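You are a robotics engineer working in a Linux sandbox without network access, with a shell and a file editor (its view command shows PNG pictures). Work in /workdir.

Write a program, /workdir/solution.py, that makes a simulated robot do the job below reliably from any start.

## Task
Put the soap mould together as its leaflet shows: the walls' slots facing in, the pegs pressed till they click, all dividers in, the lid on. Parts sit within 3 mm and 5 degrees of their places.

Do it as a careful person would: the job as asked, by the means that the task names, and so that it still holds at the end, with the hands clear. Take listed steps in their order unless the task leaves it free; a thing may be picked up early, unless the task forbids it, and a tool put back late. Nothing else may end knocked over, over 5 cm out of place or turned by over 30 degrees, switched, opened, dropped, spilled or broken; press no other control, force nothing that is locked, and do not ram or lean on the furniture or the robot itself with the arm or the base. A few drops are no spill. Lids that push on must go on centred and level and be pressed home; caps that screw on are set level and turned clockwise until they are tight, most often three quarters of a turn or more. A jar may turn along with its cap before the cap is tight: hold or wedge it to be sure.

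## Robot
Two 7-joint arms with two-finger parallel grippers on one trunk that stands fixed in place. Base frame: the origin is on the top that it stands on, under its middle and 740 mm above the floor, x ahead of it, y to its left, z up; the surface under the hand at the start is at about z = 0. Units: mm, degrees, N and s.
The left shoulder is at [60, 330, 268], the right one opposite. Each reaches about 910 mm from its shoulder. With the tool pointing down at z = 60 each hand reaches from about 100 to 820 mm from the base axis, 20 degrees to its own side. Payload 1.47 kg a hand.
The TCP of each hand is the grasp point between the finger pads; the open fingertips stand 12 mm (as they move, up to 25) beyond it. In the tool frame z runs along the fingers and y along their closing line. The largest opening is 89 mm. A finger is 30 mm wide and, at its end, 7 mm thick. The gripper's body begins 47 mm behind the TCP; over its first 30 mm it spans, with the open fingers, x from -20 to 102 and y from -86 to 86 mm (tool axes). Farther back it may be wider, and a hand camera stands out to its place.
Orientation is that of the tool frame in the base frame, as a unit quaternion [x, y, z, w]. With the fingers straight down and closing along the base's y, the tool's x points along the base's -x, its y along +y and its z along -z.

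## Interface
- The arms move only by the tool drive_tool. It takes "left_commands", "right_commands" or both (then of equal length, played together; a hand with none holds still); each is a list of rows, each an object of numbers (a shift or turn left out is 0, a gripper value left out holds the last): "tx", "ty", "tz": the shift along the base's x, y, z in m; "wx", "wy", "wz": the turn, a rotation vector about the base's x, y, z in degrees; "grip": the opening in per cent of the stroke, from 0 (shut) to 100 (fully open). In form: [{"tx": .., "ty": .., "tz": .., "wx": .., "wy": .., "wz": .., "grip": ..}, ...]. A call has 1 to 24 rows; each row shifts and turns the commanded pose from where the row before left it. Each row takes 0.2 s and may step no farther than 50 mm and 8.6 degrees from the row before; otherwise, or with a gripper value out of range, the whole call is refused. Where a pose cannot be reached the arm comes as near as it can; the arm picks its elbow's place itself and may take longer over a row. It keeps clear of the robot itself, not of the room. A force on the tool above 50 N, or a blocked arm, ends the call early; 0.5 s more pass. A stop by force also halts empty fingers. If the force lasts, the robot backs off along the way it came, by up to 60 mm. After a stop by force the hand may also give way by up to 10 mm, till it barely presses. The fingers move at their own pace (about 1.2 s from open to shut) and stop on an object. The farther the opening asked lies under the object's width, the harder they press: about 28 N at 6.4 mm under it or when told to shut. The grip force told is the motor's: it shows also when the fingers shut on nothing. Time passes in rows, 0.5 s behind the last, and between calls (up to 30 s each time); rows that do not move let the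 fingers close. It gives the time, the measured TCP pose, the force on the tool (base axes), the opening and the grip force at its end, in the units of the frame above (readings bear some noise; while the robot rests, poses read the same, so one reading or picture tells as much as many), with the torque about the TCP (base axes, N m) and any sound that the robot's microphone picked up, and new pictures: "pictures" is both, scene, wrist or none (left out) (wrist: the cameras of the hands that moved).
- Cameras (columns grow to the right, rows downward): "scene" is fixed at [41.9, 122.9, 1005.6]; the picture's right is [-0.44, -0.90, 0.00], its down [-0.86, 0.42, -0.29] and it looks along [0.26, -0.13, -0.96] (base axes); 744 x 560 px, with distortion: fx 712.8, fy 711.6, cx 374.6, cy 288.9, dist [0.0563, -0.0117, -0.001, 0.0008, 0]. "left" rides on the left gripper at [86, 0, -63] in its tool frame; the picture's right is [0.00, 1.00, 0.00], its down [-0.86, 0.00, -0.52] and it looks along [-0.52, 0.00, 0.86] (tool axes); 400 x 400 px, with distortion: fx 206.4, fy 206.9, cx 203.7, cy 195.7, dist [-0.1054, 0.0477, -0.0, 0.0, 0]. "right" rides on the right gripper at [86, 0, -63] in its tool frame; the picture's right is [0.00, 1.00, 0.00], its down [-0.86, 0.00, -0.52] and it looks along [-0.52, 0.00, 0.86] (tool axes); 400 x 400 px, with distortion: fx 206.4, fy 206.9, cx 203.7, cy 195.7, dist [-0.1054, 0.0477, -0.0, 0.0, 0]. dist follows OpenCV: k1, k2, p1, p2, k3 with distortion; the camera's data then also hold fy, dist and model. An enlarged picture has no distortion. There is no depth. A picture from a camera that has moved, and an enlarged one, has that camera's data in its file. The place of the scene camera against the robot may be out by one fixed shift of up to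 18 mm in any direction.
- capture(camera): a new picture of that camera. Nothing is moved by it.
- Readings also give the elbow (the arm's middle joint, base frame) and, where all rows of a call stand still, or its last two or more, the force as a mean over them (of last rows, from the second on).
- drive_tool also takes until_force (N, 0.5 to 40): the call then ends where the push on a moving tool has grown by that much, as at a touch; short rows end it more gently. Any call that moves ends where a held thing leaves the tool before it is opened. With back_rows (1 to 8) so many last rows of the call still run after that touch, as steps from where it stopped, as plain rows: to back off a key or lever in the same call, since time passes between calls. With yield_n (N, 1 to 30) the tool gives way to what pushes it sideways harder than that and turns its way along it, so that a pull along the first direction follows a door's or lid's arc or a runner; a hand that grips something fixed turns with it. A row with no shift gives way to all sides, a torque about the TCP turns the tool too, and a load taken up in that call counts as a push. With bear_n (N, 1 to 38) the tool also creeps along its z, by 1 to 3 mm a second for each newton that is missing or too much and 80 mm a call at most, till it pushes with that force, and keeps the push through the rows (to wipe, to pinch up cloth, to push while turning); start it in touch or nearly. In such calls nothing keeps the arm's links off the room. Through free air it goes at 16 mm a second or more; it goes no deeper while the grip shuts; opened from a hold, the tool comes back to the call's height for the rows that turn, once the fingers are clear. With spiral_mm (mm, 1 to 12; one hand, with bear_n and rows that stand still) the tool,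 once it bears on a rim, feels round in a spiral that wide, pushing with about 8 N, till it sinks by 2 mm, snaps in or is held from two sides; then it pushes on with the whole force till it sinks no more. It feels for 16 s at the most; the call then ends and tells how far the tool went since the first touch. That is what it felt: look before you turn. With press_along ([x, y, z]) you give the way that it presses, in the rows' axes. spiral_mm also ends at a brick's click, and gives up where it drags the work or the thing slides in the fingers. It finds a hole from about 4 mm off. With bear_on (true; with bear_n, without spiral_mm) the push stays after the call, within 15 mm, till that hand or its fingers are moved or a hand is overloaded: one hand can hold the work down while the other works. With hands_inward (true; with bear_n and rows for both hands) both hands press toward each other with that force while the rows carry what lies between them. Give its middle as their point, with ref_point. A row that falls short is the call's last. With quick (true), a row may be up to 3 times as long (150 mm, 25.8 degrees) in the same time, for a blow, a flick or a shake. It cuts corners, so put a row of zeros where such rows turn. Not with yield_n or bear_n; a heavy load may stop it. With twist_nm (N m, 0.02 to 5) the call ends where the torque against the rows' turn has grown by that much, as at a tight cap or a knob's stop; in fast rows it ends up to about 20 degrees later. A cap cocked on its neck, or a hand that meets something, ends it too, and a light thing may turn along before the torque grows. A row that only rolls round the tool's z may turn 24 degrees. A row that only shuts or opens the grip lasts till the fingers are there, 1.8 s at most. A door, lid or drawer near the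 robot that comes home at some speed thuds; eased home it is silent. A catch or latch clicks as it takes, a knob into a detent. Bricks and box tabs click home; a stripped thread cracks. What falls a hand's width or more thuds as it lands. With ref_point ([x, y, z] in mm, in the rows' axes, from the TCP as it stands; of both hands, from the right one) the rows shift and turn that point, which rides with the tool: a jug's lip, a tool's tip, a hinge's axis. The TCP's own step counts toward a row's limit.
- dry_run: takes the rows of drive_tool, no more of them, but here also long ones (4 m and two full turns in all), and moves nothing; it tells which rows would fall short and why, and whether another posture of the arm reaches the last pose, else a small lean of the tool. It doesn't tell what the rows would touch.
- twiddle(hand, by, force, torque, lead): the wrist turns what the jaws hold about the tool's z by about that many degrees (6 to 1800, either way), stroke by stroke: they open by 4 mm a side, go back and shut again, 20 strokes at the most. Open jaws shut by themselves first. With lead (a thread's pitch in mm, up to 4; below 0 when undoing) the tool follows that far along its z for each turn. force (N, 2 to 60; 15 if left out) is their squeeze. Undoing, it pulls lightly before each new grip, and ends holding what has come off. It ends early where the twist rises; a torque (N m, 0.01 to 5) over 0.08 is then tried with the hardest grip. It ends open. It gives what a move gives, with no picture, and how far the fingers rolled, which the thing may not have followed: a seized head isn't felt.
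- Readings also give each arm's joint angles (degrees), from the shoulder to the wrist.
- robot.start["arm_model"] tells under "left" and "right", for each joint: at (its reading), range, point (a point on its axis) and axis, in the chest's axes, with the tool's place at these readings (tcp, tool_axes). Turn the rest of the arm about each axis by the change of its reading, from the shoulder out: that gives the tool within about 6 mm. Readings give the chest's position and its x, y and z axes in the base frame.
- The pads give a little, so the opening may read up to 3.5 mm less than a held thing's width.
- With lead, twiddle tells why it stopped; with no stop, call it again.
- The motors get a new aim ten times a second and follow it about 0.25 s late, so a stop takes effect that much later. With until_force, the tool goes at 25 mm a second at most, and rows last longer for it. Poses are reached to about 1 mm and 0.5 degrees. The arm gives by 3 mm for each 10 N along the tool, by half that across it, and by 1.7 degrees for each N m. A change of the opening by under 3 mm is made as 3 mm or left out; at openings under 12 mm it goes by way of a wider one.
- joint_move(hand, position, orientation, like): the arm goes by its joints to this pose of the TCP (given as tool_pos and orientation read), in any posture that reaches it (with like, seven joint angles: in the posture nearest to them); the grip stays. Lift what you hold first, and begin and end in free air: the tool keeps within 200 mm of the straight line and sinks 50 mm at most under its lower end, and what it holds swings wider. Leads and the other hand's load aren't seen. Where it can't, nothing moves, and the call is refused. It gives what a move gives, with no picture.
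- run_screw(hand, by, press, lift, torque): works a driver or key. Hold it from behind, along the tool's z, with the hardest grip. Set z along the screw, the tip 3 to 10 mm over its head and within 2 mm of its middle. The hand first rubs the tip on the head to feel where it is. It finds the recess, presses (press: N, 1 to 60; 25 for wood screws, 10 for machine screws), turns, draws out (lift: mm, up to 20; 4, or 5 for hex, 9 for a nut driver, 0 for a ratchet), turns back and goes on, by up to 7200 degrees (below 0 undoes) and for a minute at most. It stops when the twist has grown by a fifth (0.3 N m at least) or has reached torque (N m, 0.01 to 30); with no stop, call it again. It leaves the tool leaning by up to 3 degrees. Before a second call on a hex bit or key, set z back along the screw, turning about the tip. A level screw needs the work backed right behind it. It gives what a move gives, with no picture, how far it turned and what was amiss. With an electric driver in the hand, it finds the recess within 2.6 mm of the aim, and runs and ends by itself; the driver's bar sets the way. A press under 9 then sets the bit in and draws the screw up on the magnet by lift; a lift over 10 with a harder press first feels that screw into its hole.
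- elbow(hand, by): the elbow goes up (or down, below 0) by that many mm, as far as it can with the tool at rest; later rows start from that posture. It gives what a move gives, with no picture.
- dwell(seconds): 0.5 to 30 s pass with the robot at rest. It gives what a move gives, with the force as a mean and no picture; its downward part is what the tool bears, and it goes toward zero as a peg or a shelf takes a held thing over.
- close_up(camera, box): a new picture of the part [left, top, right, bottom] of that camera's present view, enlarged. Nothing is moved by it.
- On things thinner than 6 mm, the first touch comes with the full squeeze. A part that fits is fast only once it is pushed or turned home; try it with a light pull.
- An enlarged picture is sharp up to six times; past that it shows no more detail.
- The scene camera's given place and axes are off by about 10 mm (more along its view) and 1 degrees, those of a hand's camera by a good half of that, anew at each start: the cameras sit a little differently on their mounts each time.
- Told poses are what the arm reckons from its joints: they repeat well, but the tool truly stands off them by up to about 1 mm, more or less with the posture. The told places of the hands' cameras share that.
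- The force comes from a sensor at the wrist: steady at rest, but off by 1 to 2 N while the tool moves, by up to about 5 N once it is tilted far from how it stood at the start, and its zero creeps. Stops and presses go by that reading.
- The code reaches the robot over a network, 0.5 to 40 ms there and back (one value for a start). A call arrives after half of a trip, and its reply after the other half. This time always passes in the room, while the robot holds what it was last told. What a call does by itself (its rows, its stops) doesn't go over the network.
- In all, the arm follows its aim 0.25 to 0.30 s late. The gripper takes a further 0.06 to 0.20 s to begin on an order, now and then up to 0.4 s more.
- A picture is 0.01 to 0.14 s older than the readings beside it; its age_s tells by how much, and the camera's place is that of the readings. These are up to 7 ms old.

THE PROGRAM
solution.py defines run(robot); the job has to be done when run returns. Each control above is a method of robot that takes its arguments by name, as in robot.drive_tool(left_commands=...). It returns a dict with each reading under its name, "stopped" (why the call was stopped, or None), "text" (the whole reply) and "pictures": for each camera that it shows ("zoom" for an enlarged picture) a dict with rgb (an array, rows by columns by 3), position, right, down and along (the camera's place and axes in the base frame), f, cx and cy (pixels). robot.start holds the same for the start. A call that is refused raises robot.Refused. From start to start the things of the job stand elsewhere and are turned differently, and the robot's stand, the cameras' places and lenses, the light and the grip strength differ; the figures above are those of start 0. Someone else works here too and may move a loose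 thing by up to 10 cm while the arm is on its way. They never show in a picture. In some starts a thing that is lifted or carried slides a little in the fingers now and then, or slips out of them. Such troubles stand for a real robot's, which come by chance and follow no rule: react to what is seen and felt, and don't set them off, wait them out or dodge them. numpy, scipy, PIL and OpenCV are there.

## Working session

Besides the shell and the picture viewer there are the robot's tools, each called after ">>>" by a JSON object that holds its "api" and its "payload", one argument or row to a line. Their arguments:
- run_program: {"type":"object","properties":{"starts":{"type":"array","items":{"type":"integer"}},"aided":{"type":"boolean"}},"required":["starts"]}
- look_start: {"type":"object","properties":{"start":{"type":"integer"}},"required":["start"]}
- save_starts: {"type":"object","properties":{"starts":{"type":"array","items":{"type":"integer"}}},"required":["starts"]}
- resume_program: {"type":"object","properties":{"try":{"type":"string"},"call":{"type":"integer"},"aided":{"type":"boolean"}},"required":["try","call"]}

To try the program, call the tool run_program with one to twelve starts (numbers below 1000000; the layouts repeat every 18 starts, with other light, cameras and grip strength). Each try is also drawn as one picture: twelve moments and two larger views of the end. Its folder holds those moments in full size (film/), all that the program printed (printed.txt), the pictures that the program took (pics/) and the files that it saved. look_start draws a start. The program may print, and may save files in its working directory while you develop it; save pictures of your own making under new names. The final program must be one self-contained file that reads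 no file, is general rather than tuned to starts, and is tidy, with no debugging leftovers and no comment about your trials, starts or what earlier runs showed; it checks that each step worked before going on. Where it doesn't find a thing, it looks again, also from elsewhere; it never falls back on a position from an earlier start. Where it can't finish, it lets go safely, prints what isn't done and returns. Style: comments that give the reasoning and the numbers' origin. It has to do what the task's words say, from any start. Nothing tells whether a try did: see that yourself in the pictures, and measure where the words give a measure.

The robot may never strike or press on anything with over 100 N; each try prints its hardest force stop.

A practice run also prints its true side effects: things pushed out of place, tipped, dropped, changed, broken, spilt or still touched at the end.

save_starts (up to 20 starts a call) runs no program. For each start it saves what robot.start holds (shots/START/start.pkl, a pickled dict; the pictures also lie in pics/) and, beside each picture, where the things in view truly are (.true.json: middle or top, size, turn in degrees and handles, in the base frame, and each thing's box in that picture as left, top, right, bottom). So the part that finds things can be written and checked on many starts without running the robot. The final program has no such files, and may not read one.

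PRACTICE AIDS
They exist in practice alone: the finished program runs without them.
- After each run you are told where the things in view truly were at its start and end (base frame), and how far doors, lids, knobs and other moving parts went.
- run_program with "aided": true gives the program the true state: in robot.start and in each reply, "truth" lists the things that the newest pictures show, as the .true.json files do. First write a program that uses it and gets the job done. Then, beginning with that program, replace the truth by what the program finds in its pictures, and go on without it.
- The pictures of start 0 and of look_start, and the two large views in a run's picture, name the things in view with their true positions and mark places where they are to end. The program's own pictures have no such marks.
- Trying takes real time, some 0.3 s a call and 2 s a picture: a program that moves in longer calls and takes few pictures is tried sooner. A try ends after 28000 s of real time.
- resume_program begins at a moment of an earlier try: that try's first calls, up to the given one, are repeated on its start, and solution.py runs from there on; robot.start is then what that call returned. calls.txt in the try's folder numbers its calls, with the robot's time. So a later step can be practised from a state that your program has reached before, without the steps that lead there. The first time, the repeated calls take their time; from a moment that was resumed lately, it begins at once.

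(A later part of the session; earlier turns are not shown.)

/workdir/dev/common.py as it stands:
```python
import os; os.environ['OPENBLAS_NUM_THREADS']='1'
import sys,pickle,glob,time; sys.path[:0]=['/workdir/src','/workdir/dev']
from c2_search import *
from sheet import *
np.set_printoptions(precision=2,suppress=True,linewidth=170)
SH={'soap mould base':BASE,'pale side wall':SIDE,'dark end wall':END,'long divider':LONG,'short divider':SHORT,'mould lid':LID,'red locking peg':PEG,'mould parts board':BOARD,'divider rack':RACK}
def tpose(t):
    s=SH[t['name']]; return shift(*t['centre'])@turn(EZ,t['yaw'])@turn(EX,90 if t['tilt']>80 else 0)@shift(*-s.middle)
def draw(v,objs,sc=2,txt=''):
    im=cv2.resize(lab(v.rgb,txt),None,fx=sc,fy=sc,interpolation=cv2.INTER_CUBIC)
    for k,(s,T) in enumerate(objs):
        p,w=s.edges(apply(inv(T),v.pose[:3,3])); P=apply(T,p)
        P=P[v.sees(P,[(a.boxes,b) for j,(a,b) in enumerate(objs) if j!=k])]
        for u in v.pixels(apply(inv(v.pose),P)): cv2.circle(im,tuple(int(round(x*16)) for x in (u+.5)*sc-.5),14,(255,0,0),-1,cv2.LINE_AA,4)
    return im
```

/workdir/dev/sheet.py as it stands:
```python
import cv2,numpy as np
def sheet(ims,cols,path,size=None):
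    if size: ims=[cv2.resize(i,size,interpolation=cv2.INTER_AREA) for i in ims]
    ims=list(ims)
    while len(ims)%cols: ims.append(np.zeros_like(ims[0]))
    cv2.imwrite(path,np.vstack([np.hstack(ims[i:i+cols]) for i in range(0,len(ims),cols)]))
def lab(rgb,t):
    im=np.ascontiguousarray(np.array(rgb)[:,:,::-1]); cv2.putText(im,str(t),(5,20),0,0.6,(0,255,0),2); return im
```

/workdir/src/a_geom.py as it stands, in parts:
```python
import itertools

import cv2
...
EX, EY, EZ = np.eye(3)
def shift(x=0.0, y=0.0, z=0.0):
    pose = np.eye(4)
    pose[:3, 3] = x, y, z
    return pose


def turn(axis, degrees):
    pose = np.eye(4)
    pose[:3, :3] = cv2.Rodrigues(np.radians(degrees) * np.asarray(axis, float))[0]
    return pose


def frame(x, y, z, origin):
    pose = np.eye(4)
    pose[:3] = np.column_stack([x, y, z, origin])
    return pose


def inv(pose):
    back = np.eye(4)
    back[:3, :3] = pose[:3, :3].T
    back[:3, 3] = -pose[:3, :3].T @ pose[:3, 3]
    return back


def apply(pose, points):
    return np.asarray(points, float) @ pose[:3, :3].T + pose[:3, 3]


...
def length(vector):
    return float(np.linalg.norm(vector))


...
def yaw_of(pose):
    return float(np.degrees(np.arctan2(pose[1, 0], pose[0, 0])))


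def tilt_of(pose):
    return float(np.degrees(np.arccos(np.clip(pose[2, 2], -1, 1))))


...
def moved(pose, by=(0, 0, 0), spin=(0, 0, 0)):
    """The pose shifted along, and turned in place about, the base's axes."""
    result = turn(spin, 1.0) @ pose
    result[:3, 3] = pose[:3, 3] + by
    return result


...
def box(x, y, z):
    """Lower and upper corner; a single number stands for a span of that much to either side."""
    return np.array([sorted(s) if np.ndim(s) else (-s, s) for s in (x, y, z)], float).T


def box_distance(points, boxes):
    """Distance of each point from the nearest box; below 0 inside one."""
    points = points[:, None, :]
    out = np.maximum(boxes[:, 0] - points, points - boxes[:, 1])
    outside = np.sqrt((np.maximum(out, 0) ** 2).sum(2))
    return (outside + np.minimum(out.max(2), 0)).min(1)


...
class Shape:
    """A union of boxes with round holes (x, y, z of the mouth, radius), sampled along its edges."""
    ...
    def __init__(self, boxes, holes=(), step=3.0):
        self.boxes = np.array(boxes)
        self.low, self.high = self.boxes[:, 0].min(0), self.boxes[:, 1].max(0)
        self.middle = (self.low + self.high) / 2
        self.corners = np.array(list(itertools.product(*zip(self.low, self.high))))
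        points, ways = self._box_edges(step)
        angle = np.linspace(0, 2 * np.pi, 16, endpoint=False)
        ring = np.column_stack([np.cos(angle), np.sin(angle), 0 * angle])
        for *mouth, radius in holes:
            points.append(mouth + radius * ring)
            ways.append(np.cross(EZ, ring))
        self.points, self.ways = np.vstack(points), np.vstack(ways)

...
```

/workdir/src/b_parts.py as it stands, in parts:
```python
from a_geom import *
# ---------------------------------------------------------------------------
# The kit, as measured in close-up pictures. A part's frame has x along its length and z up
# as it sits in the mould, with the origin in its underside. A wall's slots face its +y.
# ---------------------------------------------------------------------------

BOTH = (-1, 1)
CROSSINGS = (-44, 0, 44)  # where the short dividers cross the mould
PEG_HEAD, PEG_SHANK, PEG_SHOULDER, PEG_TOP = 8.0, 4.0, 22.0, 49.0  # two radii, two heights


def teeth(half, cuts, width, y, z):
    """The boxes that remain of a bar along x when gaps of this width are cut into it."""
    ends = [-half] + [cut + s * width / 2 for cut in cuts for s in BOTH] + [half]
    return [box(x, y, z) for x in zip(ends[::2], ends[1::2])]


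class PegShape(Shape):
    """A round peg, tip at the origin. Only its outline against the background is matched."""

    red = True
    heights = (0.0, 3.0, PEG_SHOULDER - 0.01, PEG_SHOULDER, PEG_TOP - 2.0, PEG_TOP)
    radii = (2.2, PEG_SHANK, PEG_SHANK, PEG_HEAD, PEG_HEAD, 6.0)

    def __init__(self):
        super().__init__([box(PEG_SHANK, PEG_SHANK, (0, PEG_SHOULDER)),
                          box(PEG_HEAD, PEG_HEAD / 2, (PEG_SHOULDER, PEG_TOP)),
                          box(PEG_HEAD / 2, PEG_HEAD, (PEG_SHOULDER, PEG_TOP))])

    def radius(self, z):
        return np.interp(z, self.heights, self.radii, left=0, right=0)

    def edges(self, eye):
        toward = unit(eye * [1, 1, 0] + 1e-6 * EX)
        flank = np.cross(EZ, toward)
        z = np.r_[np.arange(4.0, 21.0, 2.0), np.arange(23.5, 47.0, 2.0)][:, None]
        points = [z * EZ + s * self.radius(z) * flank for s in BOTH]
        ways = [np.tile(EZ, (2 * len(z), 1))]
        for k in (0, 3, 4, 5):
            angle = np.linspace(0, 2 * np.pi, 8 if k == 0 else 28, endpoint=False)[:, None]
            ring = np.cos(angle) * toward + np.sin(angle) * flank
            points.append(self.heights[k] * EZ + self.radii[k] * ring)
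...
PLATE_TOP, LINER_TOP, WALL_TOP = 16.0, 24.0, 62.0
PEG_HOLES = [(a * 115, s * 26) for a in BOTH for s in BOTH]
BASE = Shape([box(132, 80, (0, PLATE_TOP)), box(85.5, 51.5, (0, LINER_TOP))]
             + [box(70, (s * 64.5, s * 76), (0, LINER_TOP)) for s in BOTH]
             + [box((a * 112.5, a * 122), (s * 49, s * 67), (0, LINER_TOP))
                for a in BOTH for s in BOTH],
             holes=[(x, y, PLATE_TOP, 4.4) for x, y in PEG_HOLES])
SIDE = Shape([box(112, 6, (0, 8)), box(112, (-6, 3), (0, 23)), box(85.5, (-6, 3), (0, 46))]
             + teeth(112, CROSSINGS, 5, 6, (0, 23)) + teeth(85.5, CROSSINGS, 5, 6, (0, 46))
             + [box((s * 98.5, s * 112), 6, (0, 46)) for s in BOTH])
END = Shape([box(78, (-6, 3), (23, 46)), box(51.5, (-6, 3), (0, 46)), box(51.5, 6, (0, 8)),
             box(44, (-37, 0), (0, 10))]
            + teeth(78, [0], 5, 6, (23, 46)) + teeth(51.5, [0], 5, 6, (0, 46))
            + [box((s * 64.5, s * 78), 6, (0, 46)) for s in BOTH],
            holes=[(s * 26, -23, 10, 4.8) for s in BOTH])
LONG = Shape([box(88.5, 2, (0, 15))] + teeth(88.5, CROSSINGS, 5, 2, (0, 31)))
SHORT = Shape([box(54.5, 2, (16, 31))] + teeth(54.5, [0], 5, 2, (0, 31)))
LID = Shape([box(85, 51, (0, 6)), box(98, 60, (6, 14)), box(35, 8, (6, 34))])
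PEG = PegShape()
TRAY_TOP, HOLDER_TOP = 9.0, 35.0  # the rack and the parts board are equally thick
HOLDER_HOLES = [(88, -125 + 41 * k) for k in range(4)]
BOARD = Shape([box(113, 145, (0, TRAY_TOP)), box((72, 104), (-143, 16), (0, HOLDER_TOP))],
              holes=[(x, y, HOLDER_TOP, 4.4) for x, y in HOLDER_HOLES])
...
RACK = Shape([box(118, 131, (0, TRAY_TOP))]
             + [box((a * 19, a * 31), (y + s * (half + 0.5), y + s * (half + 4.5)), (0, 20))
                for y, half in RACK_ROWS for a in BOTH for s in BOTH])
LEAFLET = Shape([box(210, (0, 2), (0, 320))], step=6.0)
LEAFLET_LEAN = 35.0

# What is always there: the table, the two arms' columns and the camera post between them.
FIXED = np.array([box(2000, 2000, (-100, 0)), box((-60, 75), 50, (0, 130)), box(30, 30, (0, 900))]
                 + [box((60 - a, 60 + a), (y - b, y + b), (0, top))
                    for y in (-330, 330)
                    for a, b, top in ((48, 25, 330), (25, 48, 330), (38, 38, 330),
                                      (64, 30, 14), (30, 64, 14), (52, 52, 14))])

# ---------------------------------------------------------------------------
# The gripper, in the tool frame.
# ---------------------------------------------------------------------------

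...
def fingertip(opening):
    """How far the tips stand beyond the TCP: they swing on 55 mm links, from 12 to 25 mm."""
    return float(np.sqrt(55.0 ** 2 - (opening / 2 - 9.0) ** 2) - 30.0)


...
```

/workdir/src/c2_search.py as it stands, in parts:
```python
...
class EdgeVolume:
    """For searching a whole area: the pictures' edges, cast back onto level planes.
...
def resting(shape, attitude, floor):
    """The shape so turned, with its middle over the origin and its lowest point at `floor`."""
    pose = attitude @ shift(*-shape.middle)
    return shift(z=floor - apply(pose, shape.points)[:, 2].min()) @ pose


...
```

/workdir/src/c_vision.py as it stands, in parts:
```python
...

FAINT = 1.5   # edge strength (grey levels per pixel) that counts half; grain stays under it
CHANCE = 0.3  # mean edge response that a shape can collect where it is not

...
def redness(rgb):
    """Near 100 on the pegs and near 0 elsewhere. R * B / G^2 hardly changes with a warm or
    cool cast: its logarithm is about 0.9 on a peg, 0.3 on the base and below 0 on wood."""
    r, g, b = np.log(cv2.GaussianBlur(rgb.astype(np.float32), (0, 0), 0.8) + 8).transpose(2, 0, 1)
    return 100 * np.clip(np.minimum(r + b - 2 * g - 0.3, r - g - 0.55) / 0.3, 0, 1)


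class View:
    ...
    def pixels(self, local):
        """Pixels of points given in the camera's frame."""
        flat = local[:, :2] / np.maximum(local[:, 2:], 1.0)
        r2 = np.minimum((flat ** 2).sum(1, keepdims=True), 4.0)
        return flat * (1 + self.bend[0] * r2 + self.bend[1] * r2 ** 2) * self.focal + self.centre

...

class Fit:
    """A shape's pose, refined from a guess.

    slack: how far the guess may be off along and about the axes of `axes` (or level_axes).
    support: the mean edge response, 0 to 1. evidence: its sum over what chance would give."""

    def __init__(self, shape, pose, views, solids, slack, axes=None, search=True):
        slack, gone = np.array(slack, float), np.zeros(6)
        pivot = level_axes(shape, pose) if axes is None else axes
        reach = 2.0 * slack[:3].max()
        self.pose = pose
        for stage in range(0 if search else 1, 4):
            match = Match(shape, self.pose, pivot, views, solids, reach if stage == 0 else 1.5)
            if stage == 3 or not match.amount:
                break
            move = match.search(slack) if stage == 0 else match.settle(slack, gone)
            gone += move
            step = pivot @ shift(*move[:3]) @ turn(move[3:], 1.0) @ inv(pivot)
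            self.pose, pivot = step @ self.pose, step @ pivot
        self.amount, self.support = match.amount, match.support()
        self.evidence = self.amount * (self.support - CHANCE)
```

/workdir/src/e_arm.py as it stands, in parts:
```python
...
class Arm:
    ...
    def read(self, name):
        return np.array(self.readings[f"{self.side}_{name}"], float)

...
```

View /workdir/dev/a.png

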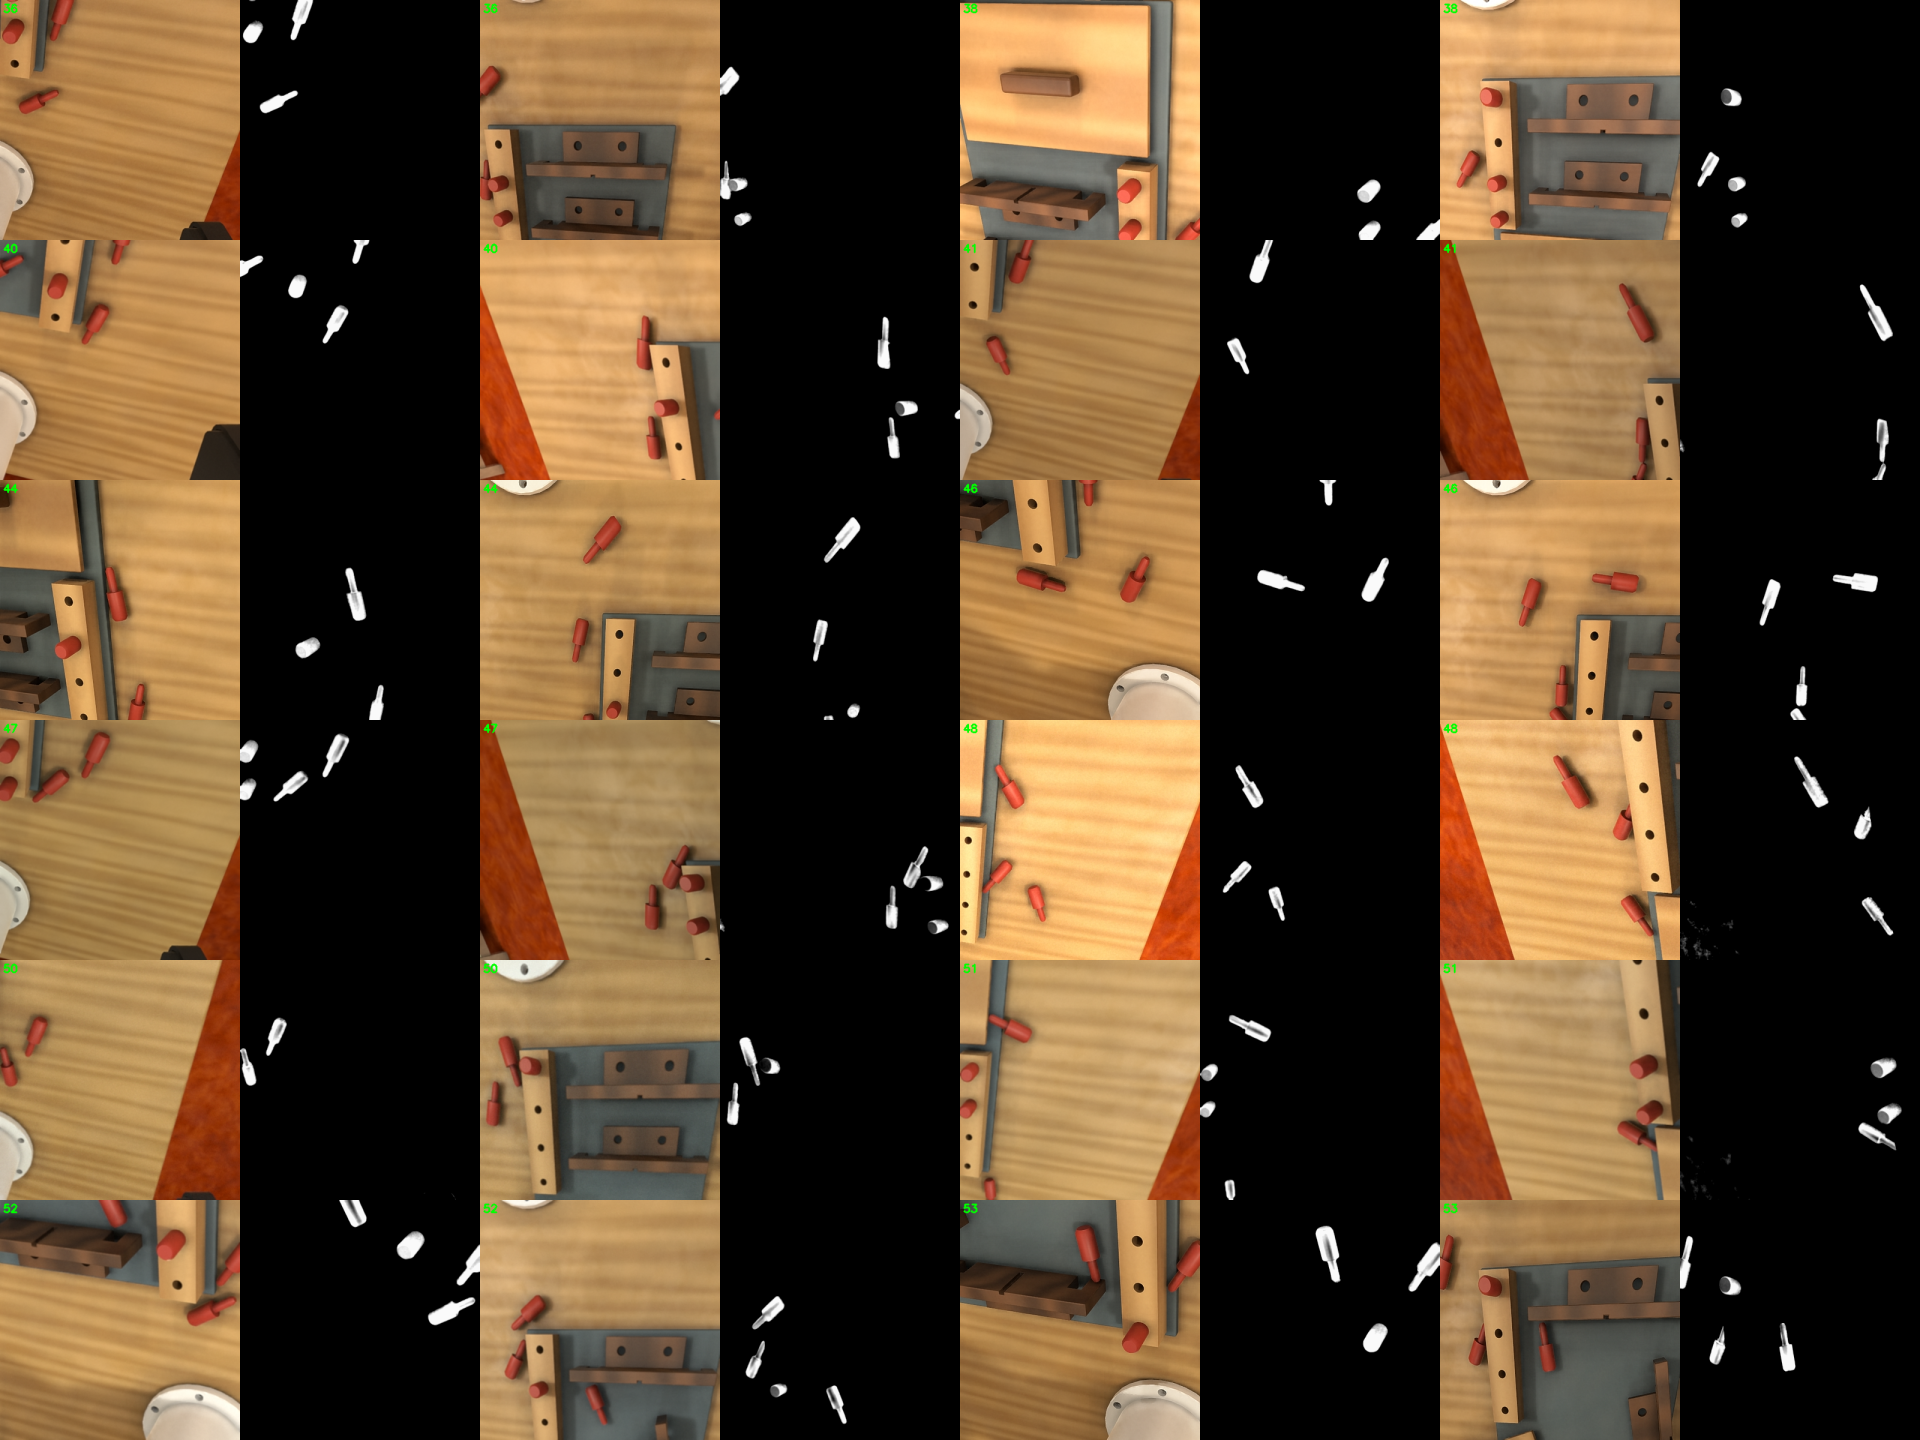

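```bash
cd /workdir; cat > dev/t4.py <<'E'
from common import *
# leaflet: look at it
ims=[]
for f in sorted(glob.glob('/workdir/runs/007*/cal.pkl'))[:3]:
    D=pickle.load(open(f,'rb'))
    t=[t for t in D['truth'] if 'leaflet' in t['name']][0]; print(t['centre'],t['yaw'])
    T=shift(*t['centre'][:2])@turn(EZ,t['yaw'])@shift(0,-94,0)@turn(EX,-35)
    for k in (0,2):
        ims.append(draw(D['full'][k][1][0],[(LEAFLET,T)],1.5))
sheet(ims,3,'dev/a.png')
E
python3 dev/t4.py; python3 - <<'E'
import json,glob
for i in range(18):
    for f in glob.glob(f'/workdir/shots/{i}/**/*scene.true.json',recursive=True):
        d=json.load(open(f)); d=d if isinstance(d,list) else d.get('things',d)
        print(i,[(t['centre'][:2],t['yaw']) for t in d if 'leaflet' in t['name'] or 'base' in t['name']])
E
```

```text
[635.0, 45.0, 133.0] -89.0
[583.0, 57.0, 133.0] -90.0
[627.0, -25.0, 133.0] -92.0
0 [([334.0, 4.0], 161.0), ([635.0, 45.0], -89.0)]
1 [([350.0, 124.0], 176.0), ([637.0, 106.0], -90.0)]
2 [([277.0, 56.0], 157.0), ([583.0, 57.0], -90.0)]
3 [([321.0, 111.0], 170.0)]
4 [([319.0, 13.0], 2.0)]
5 [([316.0, -6.0], 25.0), ([630.0, 0.0], -90.0)]
6 [([310.0, -24.0], 19.0), ([638.0, 47.0], -90.0)]
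7 [([360.0, 34.0], 21.0), ([630.0, 50.0], -90.0)]
8 [([289.0, 153.0], 155.0)]
9 [([332.0, 11.0], 161.0), ([630.0, 0.0], -90.0)]
10 [([289.0, 149.0], 151.0), ([630.0, 150.0], -90.0)]
11 [([324.0, -16.0], -92.0), ([630.0, 0.0], -90.0)]
12 [([290.0, 28.0], -178.0)]
13 [([309.0, 36.0], -165.0), ([633.0, 117.0], -91.0)]
14 [([271.0, 41.0], 2.0), ([580.0, 50.0], -90.0)]
15 [([369.0, -36.0], 11.0)]
16 [([302.0, 55.0], -156.0)]
17 [([301.0, 59.0], -95.0), ([580.0, 50.0], -90.0)]
```

View /workdir/dev/a.png

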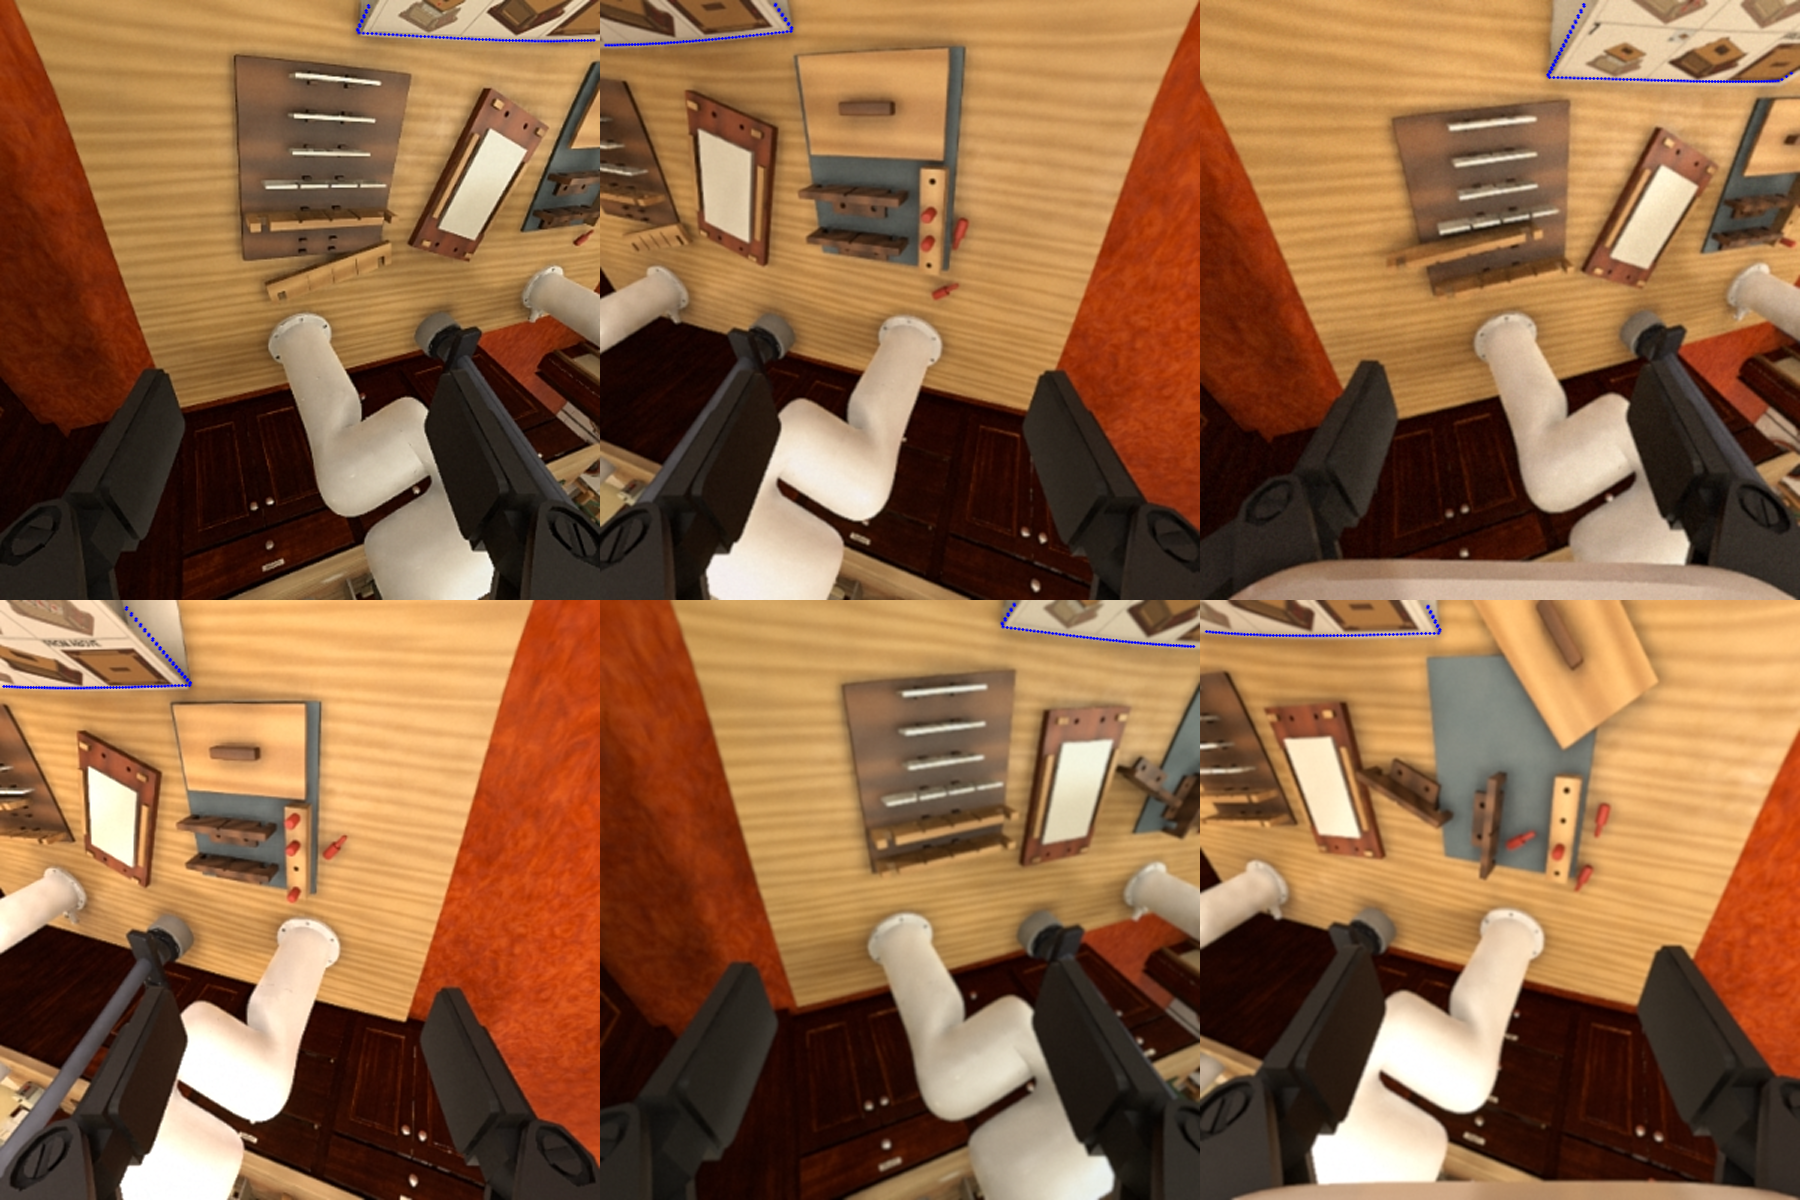

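```bash
cd /workdir; python3 - <<'E'
import re
p='src/a_geom.py'; s=open(p).read()
s=s.replace("import itertools\n","import copy\nimport itertools\n")
s=s.replace('''def box_distance(points, boxes):''','''def box_corners(boxes):
    return np.array([corner for one in boxes for corner in itertools.product(*one.T)])


def box_distance(points, boxes):''')
s=s.replace('''        self.corners = np.array(list(itertools.product(*zip(self.low, self.high))))
''','''        self.corners = box_corners([np.array([self.low, self.high])])
        self.core = np.array([low + (high - low) * (share, 0.5, 0.5) for low, high in self.boxes
                              for share in (0.1, 0.3, 0.5, 0.7, 0.9)])
''')
s+='''
    def joined(self, other, pose):
        """This shape with another one fixed to it, square to its axes."""
        whole = copy.copy(self)
        whole.boxes = np.vstack([self.boxes, np.sort(apply(pose, other.boxes), axis=1)])
        if not other.red:
            whole.points = np.vstack([self.points, apply(pose, other.points)])
            whole.ways = np.vstack([self.ways, other.ways @ pose[:3, :3].T])
        return whole


class Thing:
    """A shape at a pose."""

    def __init__(self, shape, pose):
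        self.shape, self.pose = shape, pose

    @property
    def solid(self):
        return self.shape.boxes, self.pose

    @property
    def points(self):
        return apply(self.pose, self.shape.points)

    @property
    def middle(self):
        return apply(self.pose, self.shape.middle)

    def distance(self, points):
        return box_distance(apply(inv(self.pose), points), self.shape.boxes)
'''
open(p,'w').write(s)

p='src/b_parts.py'; s=open(p).read()
a=s.index('LEAFLET = '); b=s.index('# ---------------------------------------------------------------------------\n# The gripper')
s=s[:a]+'''LEAFLET = Shape([box(210, (0, 2), (0, 320))], step=6.0)
LEAFLET_LEAN = turn(EX, -35)

# What is always there: the table, the two arms' columns and the camera post between them.
TABLE = Thing(Shape([box(2000, 2000, (-100, 0))], step=1000.0), np.eye(4))
POSTS = Thing(Shape([box((-60, 75), 50, (0, 130)), box(30, 30, (0, 900))]
                    + [box((60 - a, 60 + a), (y - b, y + b), (0, top))
                       for y in (-330, 330)
                       for a, b, top in ((48, 25, 330), (25, 48, 330), (38, 38, 330),
                                         (64, 30, 14), (30, 64, 14), (52, 52, 14))], step=10.0),
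              np.eye(4))

'''+s[b:]
s+='''

# ---------------------------------------------------------------------------
# The leaflet's steps: where each part goes, how it may lie about and how it can be gripped.
# ---------------------------------------------------------------------------


class Grip:
    """The tool's pose in a part's frame. Only a grip from the top can seat the part."""

    def __init__(self, tips, approach, closing, width, cost, from_top):
        self.pose = frame(np.cross(closing, approach), closing, approach,
                          np.subtract(tips, fingertip(width) * approach))
        self.width, self.cost, self.from_top = width, cost, from_top


def top_grips(xs, tips_z, width):
    """Grips across the part at these places along it, the best first; camera to either end."""
    return [Grip((x, 0, tips_z), -EZ, s * EY, width, abs(abs(x) - abs(xs[0])) / 20, True)
            for x in xs for s in BOTH]


def flat_grips(xs, depth, height):
    """Grips by the upper and lower edge of a part that lies on one of its faces."""
    return [Grip((x, face * depth, height / 2), face * EY, s * EZ, height, abs(x) / 40, False)
            for x in xs for face in BOTH for s in BOTH]


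# A lying peg is taken by the lower 11 mm of its head, which leaves the rest to the other hand.
# Where the fingers have no room for that, it is taken anyhow and laid down in the open first.
LYING_PEG_GRIPS = (
    [Grip((0, depth, z), EY, s * EX, 2 * PEG_HEAD, (z - 18) / 20 + (6 - depth) / 2, False)
     for z in (18, 34, 50) for depth in (6, 3) for s in BOTH]
    + [Grip((x, 5, PEG_TOP / 2), EY, s * EZ, PEG_TOP, 1 + abs(x) / 10, False)
       for x in (0, -6, 6, -11, 11) for s in BOTH])


class Kind:
    """A kind of part.

    seats: its places in the base's frame. entry: the height above the seat at which it meets
    its guides. turns: how many turns about its z leave it the same. lies: the angles about its
    x at which it can rest."""

    def __init__(self, name, shape, seats, entry, turns, lies, grips):
        self.name, self.shape, self.seats, self.entry, self.grips = name, shape, seats, entry, grips
        self.twins = [turn(EZ, 360 * k / turns) for k in range(turns)]
        self.attitudes = [turn(EX, angle) for angle in lies]


KINDS = [
    Kind("side wall", SIDE, [turn(EZ, a) @ shift(0, -58, PLATE_TOP) for a in (0, 180)],
         entry=8, turns=1, lies=(0, 90),
         grips=top_grips((0, -22, 22, -44, 44, -66, 66), 20, 12)
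         + flat_grips((0, -22, 22, -44, 44, -66, 66), 4, 46)),
    Kind("end wall", END, [turn(EZ, a) @ shift(0, -92, PLATE_TOP) for a in (90, -90)],
         entry=46, turns=1, lies=(0, -90, 131),
         grips=top_grips((0, -16, 16, -32, 32), 20, 12) + flat_grips((0, -34, 34), -1, 46)
         + [Grip((x, -20, 5), EY, s * EZ, 10, 0, False) for x in (-34, 34) for s in BOTH]),
    Kind("peg", PEG, [shift(x, y, 4) for x, y in PEG_HOLES],
         entry=22, turns=24, lies=(90, 180),
         grips=top_grips((0,), 36.5, 2 * PEG_HEAD)[:1] + LYING_PEG_GRIPS),
    Kind("long divider", LONG, [shift(z=LINER_TOP)],
         entry=38, turns=2, lies=(0, 90),
         grips=top_grips((0, 22, 44), 13, 4) + flat_grips((22, 66), 1.5, 31)),
    # The short dividers are held beside their middle, where the long one crosses.
    Kind("short divider", SHORT, [shift(x, 0, LINER_TOP) @ turn(EZ, 90) for x in CROSSINGS],
         entry=38, turns=2, lies=(0, 90),
         grips=top_grips((21,), 14, 4) + flat_grips((0, 18, 36), 1.5, 31)),
    Kind("lid", LID, [shift(z=WALL_TOP - 6)],
         entry=6, turns=2, lies=(0,), grips=top_grips((0,), 17, 16)),
]
'''
open(p,'w').write(s)

p='src/c_vision.py'; s=open(p).read()
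s=s.replace("CHANCE = 0.3  #","CHANCE = 0.45  #").replace("FAINT = 1.5   #","FAINT = 1.5    #")
s=s.replace('''class Fit:
''','''class Fit(Thing):
''').replace('''        reach = 2.0 * slack[:3].max()
        self.pose = pose
''','''        reach = 2.0 * slack[:3].max()
        super().__init__(shape, pose)
''')
open(p,'w').write(s)
E
cat > src/f_scene.py <<'E'
from c2_search import *
# ---------------------------------------------------------------------------
# What is known to be on the table.
# ---------------------------------------------------------------------------

AREA = ((40, -700), (760, 700))  # the part of the table that the arms reach well
SURE = 0.55                      # support from which a fit is taken for the real thing
ROUGH = (4, 4, 4, 5, 3, 2)       # slack of a guess from the area search
ROUGH_PEG = (4, 4, 4, 0.1, 10, 12)
ROUGH_LEVEL = (4, 4, 1, 0.2, 0.2, 1.5)  # the same for a thing that stands flat on the table


def best_of(fits):
    return max(fits, key=lambda fit: fit.evidence)


def levelled(pose):
    return shift(*pose[:2, 3]) @ turn(EZ, yaw_of(pose))


def fit_part(shape, pose, views, solids, slack):
    """A side wall's outline is the same from both faces, so it is tried with its slots on either."""
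    fit = Fit(shape, pose, views, solids, slack)
    if shape is not SIDE:
        return fit
    return best_of([fit, Fit(shape, fit.pose @ turn(EZ, 180), views, solids, slack, search=False)])


class Scene:
    def __init__(self):
        self.mould = None  # the base with all that is built on it
        self.built = []    # (kind, number of its seat)
        self.stands = []   # rack, parts board and leaflet
        self.loose = []

    def things(self, *without):
        known = [TABLE, POSTS, self.mould, *self.stands, *self.loose]
        return [thing for thing in known if thing and thing not in without]

    def solids(self, *without):
        return [thing.solid for thing in self.things(TABLE, *without)]

    def free_seats(self, kind):
        return [k for k in range(len(kind.seats)) if (kind, k) not in self.built]

    def set_built(self, built):
        self.built, self.mould.shape = built, BASE
        for kind, k in built:
            self.mould.shape = self.mould.shape.joined(kind.shape, kind.seats[k])

    def sight_mould(self, volume, views):
        """The mould's best fit anywhere in the volume. Its two ends look alike as long as what
        is built on it is symmetric; then they keep their names."""
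        shape = self.mould.shape if self.mould else BASE
        fit = best_of(Fit(shape, pose, views, [], (4, 4, 6, 1, 1, 1.5))
                      for _, pose in volume.guesses(shape, np.eye(4), 4))
        if not self.mould or fit.pose[:3, 0] @ self.mould.pose[:3, 0] > 0:
            return fit
        turned = Fit(shape, fit.pose @ turn(EZ, 180), views, [], ROUGH_LEVEL, search=False)
        return turned if turned.support > fit.support - 0.03 else fit

    def recognise(self, views):
        """Find everything anew in pictures of the whole area."""
        volume = EdgeVolume(views, AREA, red=False)
        mould = self.sight_mould(volume, views)
        if mould.support > SURE:
            self.mould.pose = levelled(mould.pose)
        self.stands, self.loose = [], []
        for shape, rest in ((RACK, np.eye(4)), (BOARD, np.eye(4)), (LEAFLET, LEAFLET_LEAN)):
            fits = [Fit(shape, moved(pose, spin=angle * EZ), views, self.solids(), ROUGH_LEVEL)
                    for _, pose in volume.guesses(shape, rest, 4) for angle in (0, 180)]
            self.stands.append(max(fits, key=lambda fit: fit.support * fit.amount ** 0.25))
        self.find_parts([kind for kind in KINDS if not kind.shape.red], volume, views)
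        self.find_parts([kind for kind in KINDS if kind.shape.red],
                        EdgeVolume(views, AREA, red=True), views)

    def guesses(self, kind, volume):
        """Poses worth fitting, the likeliest first."""
        found = [guess for attitude in kind.attitudes for floor in (0, TRAY_TOP)
                 for guess in volume.guesses(kind.shape, resting(kind.shape, attitude, floor), 30)]
        poses = [pose for _, pose in sorted(found, key=lambda guess: -guess[0])]
        if kind.shape is PEG:
            poses[:0] = [stand.pose @ shift(x, y, HOLDER_TOP - PEG_SHOULDER)
                         for stand in self.stands if stand.shape is BOARD for x, y in HOLDER_HOLES]
        return poses

    def taken(self, shape, pose):
        """Whether a part there would be inside something known; 3 mm allow for a poor height."""
        core = apply(pose, shape.core) + 3 * EZ
        return any((thing.distance(core) < 0).mean() > 0.15 for thing in self.things())

    def find_parts(self, kinds, volume, views):
        """Accept the best fit of all, drop the fits that overlap it, and so on."""
        wanted = {kind: len(self.free_seats(kind)) for kind in kinds if self.free_seats(kind)}
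        queues = {kind: self.guesses(kind, volume) for kind in wanted}
        fits = {kind: [] for kind in wanted}
        while any(wanted.values()):
            for kind, count in wanted.items():
                shape = kind.shape
                fits[kind] = [fit for fit in fits[kind] if count and not self.taken(shape, fit.pose)]
                while count and queues[kind] and len(fits[kind]) < 3 * count + 3:
                    pose = queues[kind].pop(0)
                    if not self.taken(shape, pose):
                        fit = fit_part(shape, pose, views, self.solids(),
                                       ROUGH_PEG if shape is PEG else ROUGH)
                        fits[kind] += [] if self.taken(shape, fit.pose) else [fit]
            good = [(fit, kind) for kind in wanted for fit in fits[kind] if fit.support > SURE]
            if not good:
                break
            fit, kind = max(good, key=lambda pair: pair[0].evidence)
            self.loose.append(fit)
            fits[kind].remove(fit)
            wanted[kind] -= 1
E
sed -i 's/from c2_search import \*/from f_scene import */' dev/common.py
cat > dev/evalfind.py <<'E'
from common import *
SH['soap mould leaflet']=LEAFLET
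NM={v:k for k,v in SH.items()}
for f in sorted(glob.glob('/workdir/runs/007*/cal.pkl'))[int(sys.argv[1])::int(sys.argv[2])]:
    D=pickle.load(open(f,'rb')); t0=time.time()
    sc=Scene(); sc.mould=Thing(BASE,D['base'])
    sc.recognise([v for s,vs in D['survey'] for v in vs])
    out=[]
    for t in sc.stands+sc.loose:
        d=min([length(t.middle-u['centre']) for u in D['truth'] if u['name']==NM[t.shape]]+[999])
        out.append(f"{NM[t.shape].split()[-2 if t.shape in (SIDE,END,LONG,SHORT) else -1][:4]}{t.support:.2f}".replace('0.','.')+(f'!!{d:.0f}' if d>3.5 else ''))
    print(f[23:25],len(sc.loose),' '.join(out),round(time.time()-t0))
E
(python3 dev/evalfind.py 0 2 > /tmp/a & python3 dev/evalfind.py 1 2 > /tmp/b; wait; cat /tmp/a /tmp/b)
```

```text
36 9 rack.61 boar.69 leaf.60!!135 side.84 side.71 lid.80 end.75 long.78 shor.90 shor.84 shor.87 peg.61 29
40 9 rack.53 boar.64 leaf.78!!731 side.65 lid.75 end.75 long.75 shor.85 side.65 shor.80 shor.85 peg.74 29
44 10 rack.49 boar.75 leaf.68!!37 lid.79 end.74 end.77 side.65 side.63 shor.86 shor.81 shor.83 long.64!!389 peg.56 26
47 8 rack.52 boar.65 leaf.53!!105 lid.79 side.65 end.69 long.73 shor.89 shor.82 side.58 shor.78 29
50 8 rack.60 boar.57 leaf.73!!731 long.80 side.70 side.81 lid.66 shor.87 shor.86 shor.80 peg.63 28
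52 10 rack.55 boar.65 leaf.79!!767 end.70 lid.77 side.70 end.72 long.86 shor.91 side.68 shor.91 shor.88 peg.74 28
38 7 rack.56 boar.69 leaf.81!!748 lid.81 long.80 side.67 shor.87 shor.86 shor.82 side.62 29
41 8 rack.55 boar.70 leaf.84!!761 side.72 long.83 lid.75 shor.90 shor.88 shor.83 peg.73 peg.57 28
46 12 rack.52 boar.73 leaf.69!!38 end.75 end.71 lid.76 side.70 side.69 long.79 shor.88 shor.88 shor.84 peg.63 peg.60 peg.59 27
48 8 rack.51 boar.78 leaf.48!!158 lid.84 side.66 end.77 long.76 shor.81 side.65 shor.85 shor.76 30
51 7 rack.54 boar.65 leaf.46!!163 side.74 lid.80 long.83 side.71 shor.90 shor.90 shor.82 28
53 10 rack.59 boar.60 leaf.31!!320 end.79 lid.75 side.68 long.63!!302 shor.91 shor.85 shor.74 peg.82 peg.57 peg.62 28
```

```bash
cd /workdir; cat > dev/t5.py <<'E'
from common import *
D=pickle.load(open('/workdir/runs/007_start38/cal.pkl','rb'))
sc=Scene(); sc.mould=Thing(BASE,D['base']); views=[v for s,vs in D['survey'] for v in vs]
sc.recognise(views)
for t in sc.stands: print(t.pose[:3,3],yaw_of(t.pose),t.amount)
for kind,nm in ((KINDS[1],'dark end wall'),(KINDS[2],'red locking peg')):
    vol=EdgeVolume(views,AREA,kind.shape.red)
    for p in sc.guesses(kind,vol)[:10]:
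        f=fit_part(kind.shape,p,views,sc.solids(),ROUGH)
        print(nm,round(min(length(f.middle-u['centre']) for u in D['truth'] if u['name']==nm)),round(tilt_of(p)),sc.taken(kind.shape,p),round(f.support,2),round(f.amount))
E
python3 dev/t5.py
```

```text
[325.41 344.23  -2.02] -86.26626162776135 3790.128949701033
[ 323.97 -230.24   -0.22] -89.89905177491688 2229.992477640755
[ 316.22 -549.59   -1.32] -179.9068380009824 252.28691984340432
dark end wall 371 131 False 0.26 1062
dark end wall 362 131 False 0.27 1075
dark end wall 370 131 False 0.24 1047
dark end wall 314 131 False 0.28 1207
dark end wall 337 131 False 0.19 1108
dark end wall 370 131 False 0.23 962
dark end wall 556 131 False 0.24 1132
dark end wall 344 131 False 0.23 999
dark end wall 363 131 False 0.27 1072
dark end wall 311 131 False 0.21 1190
red locking peg 3 0 True 0.79 56
red locking peg 40 0 True 0.0 98
red locking peg 4 0 True 0.72 92
red locking peg 4 0 True 0.69 97
red locking peg 4 90 False 0.5 436
red locking peg 4 90 False 0.52 435
red locking peg 20 90 False 0.25 320
red locking peg 17 90 False 0.26 389
red locking peg 12 90 False 0.2 445
red locking peg 30 180 False 0.14 285
```

```bash
cd /workdir; cat > dev/t6.py <<'E'
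from common import *
ims=[]
for st in (38,44,48,51):
    D=pickle.load(open(f'/workdir/runs/007_start{st}/cal.pkl','rb'))
    views=[v for s,vs in D['survey'] if s=='right' for v in vs]
    vol=EdgeVolume(views,AREA,True)
    p=vol.guesses(PEG,resting(PEG,turn(EX,90),0),1)[0][1]
    f=Fit(PEG,p,views,[],ROUGH_PEG)
    print(st,f.support,min([f.middle-u['centre'] for u in D['truth']],key=length),tilt_of(f.pose))
    for k in (2,3):
        v=min(D['survey'][k][1],key=lambda v:length(v.pixels(apply(inv(v.pose),[f.middle]))[0]-200))
        c=np.clip(v.pixels(apply(inv(v.pose),[f.middle]))[0].astype(int),45,355)*5
        ims.append(draw(v,[(PEG,f.pose)],5)[c[1]-225:c[1]+225,c[0]-225:c[0]+225])
        v.rgb=np.dstack([(redness(v.rgb)*2.5).astype(np.uint8)]*3)
        ims.append(draw(v,[(PEG,f.pose)],5)[c[1]-225:c[1]+225,c[0]-225:c[0]+225])
sheet(ims,4,'dev/a.png',(380,380))
E
python3 dev/t6.py
```

```text
38 0.5150855911209887 [ 1.31 -1.87  3.74] 95.64936380795457
44 0.5092330525198026 [ 1.65 -0.9   4.17] 86.3201182005358
48 0.49870116186961433 [-2.83 -1.06  0.64] 89.85448830668888
51 0.5296323730930448 [-1.8  -1.21 -0.14] 81.04639860907272
```

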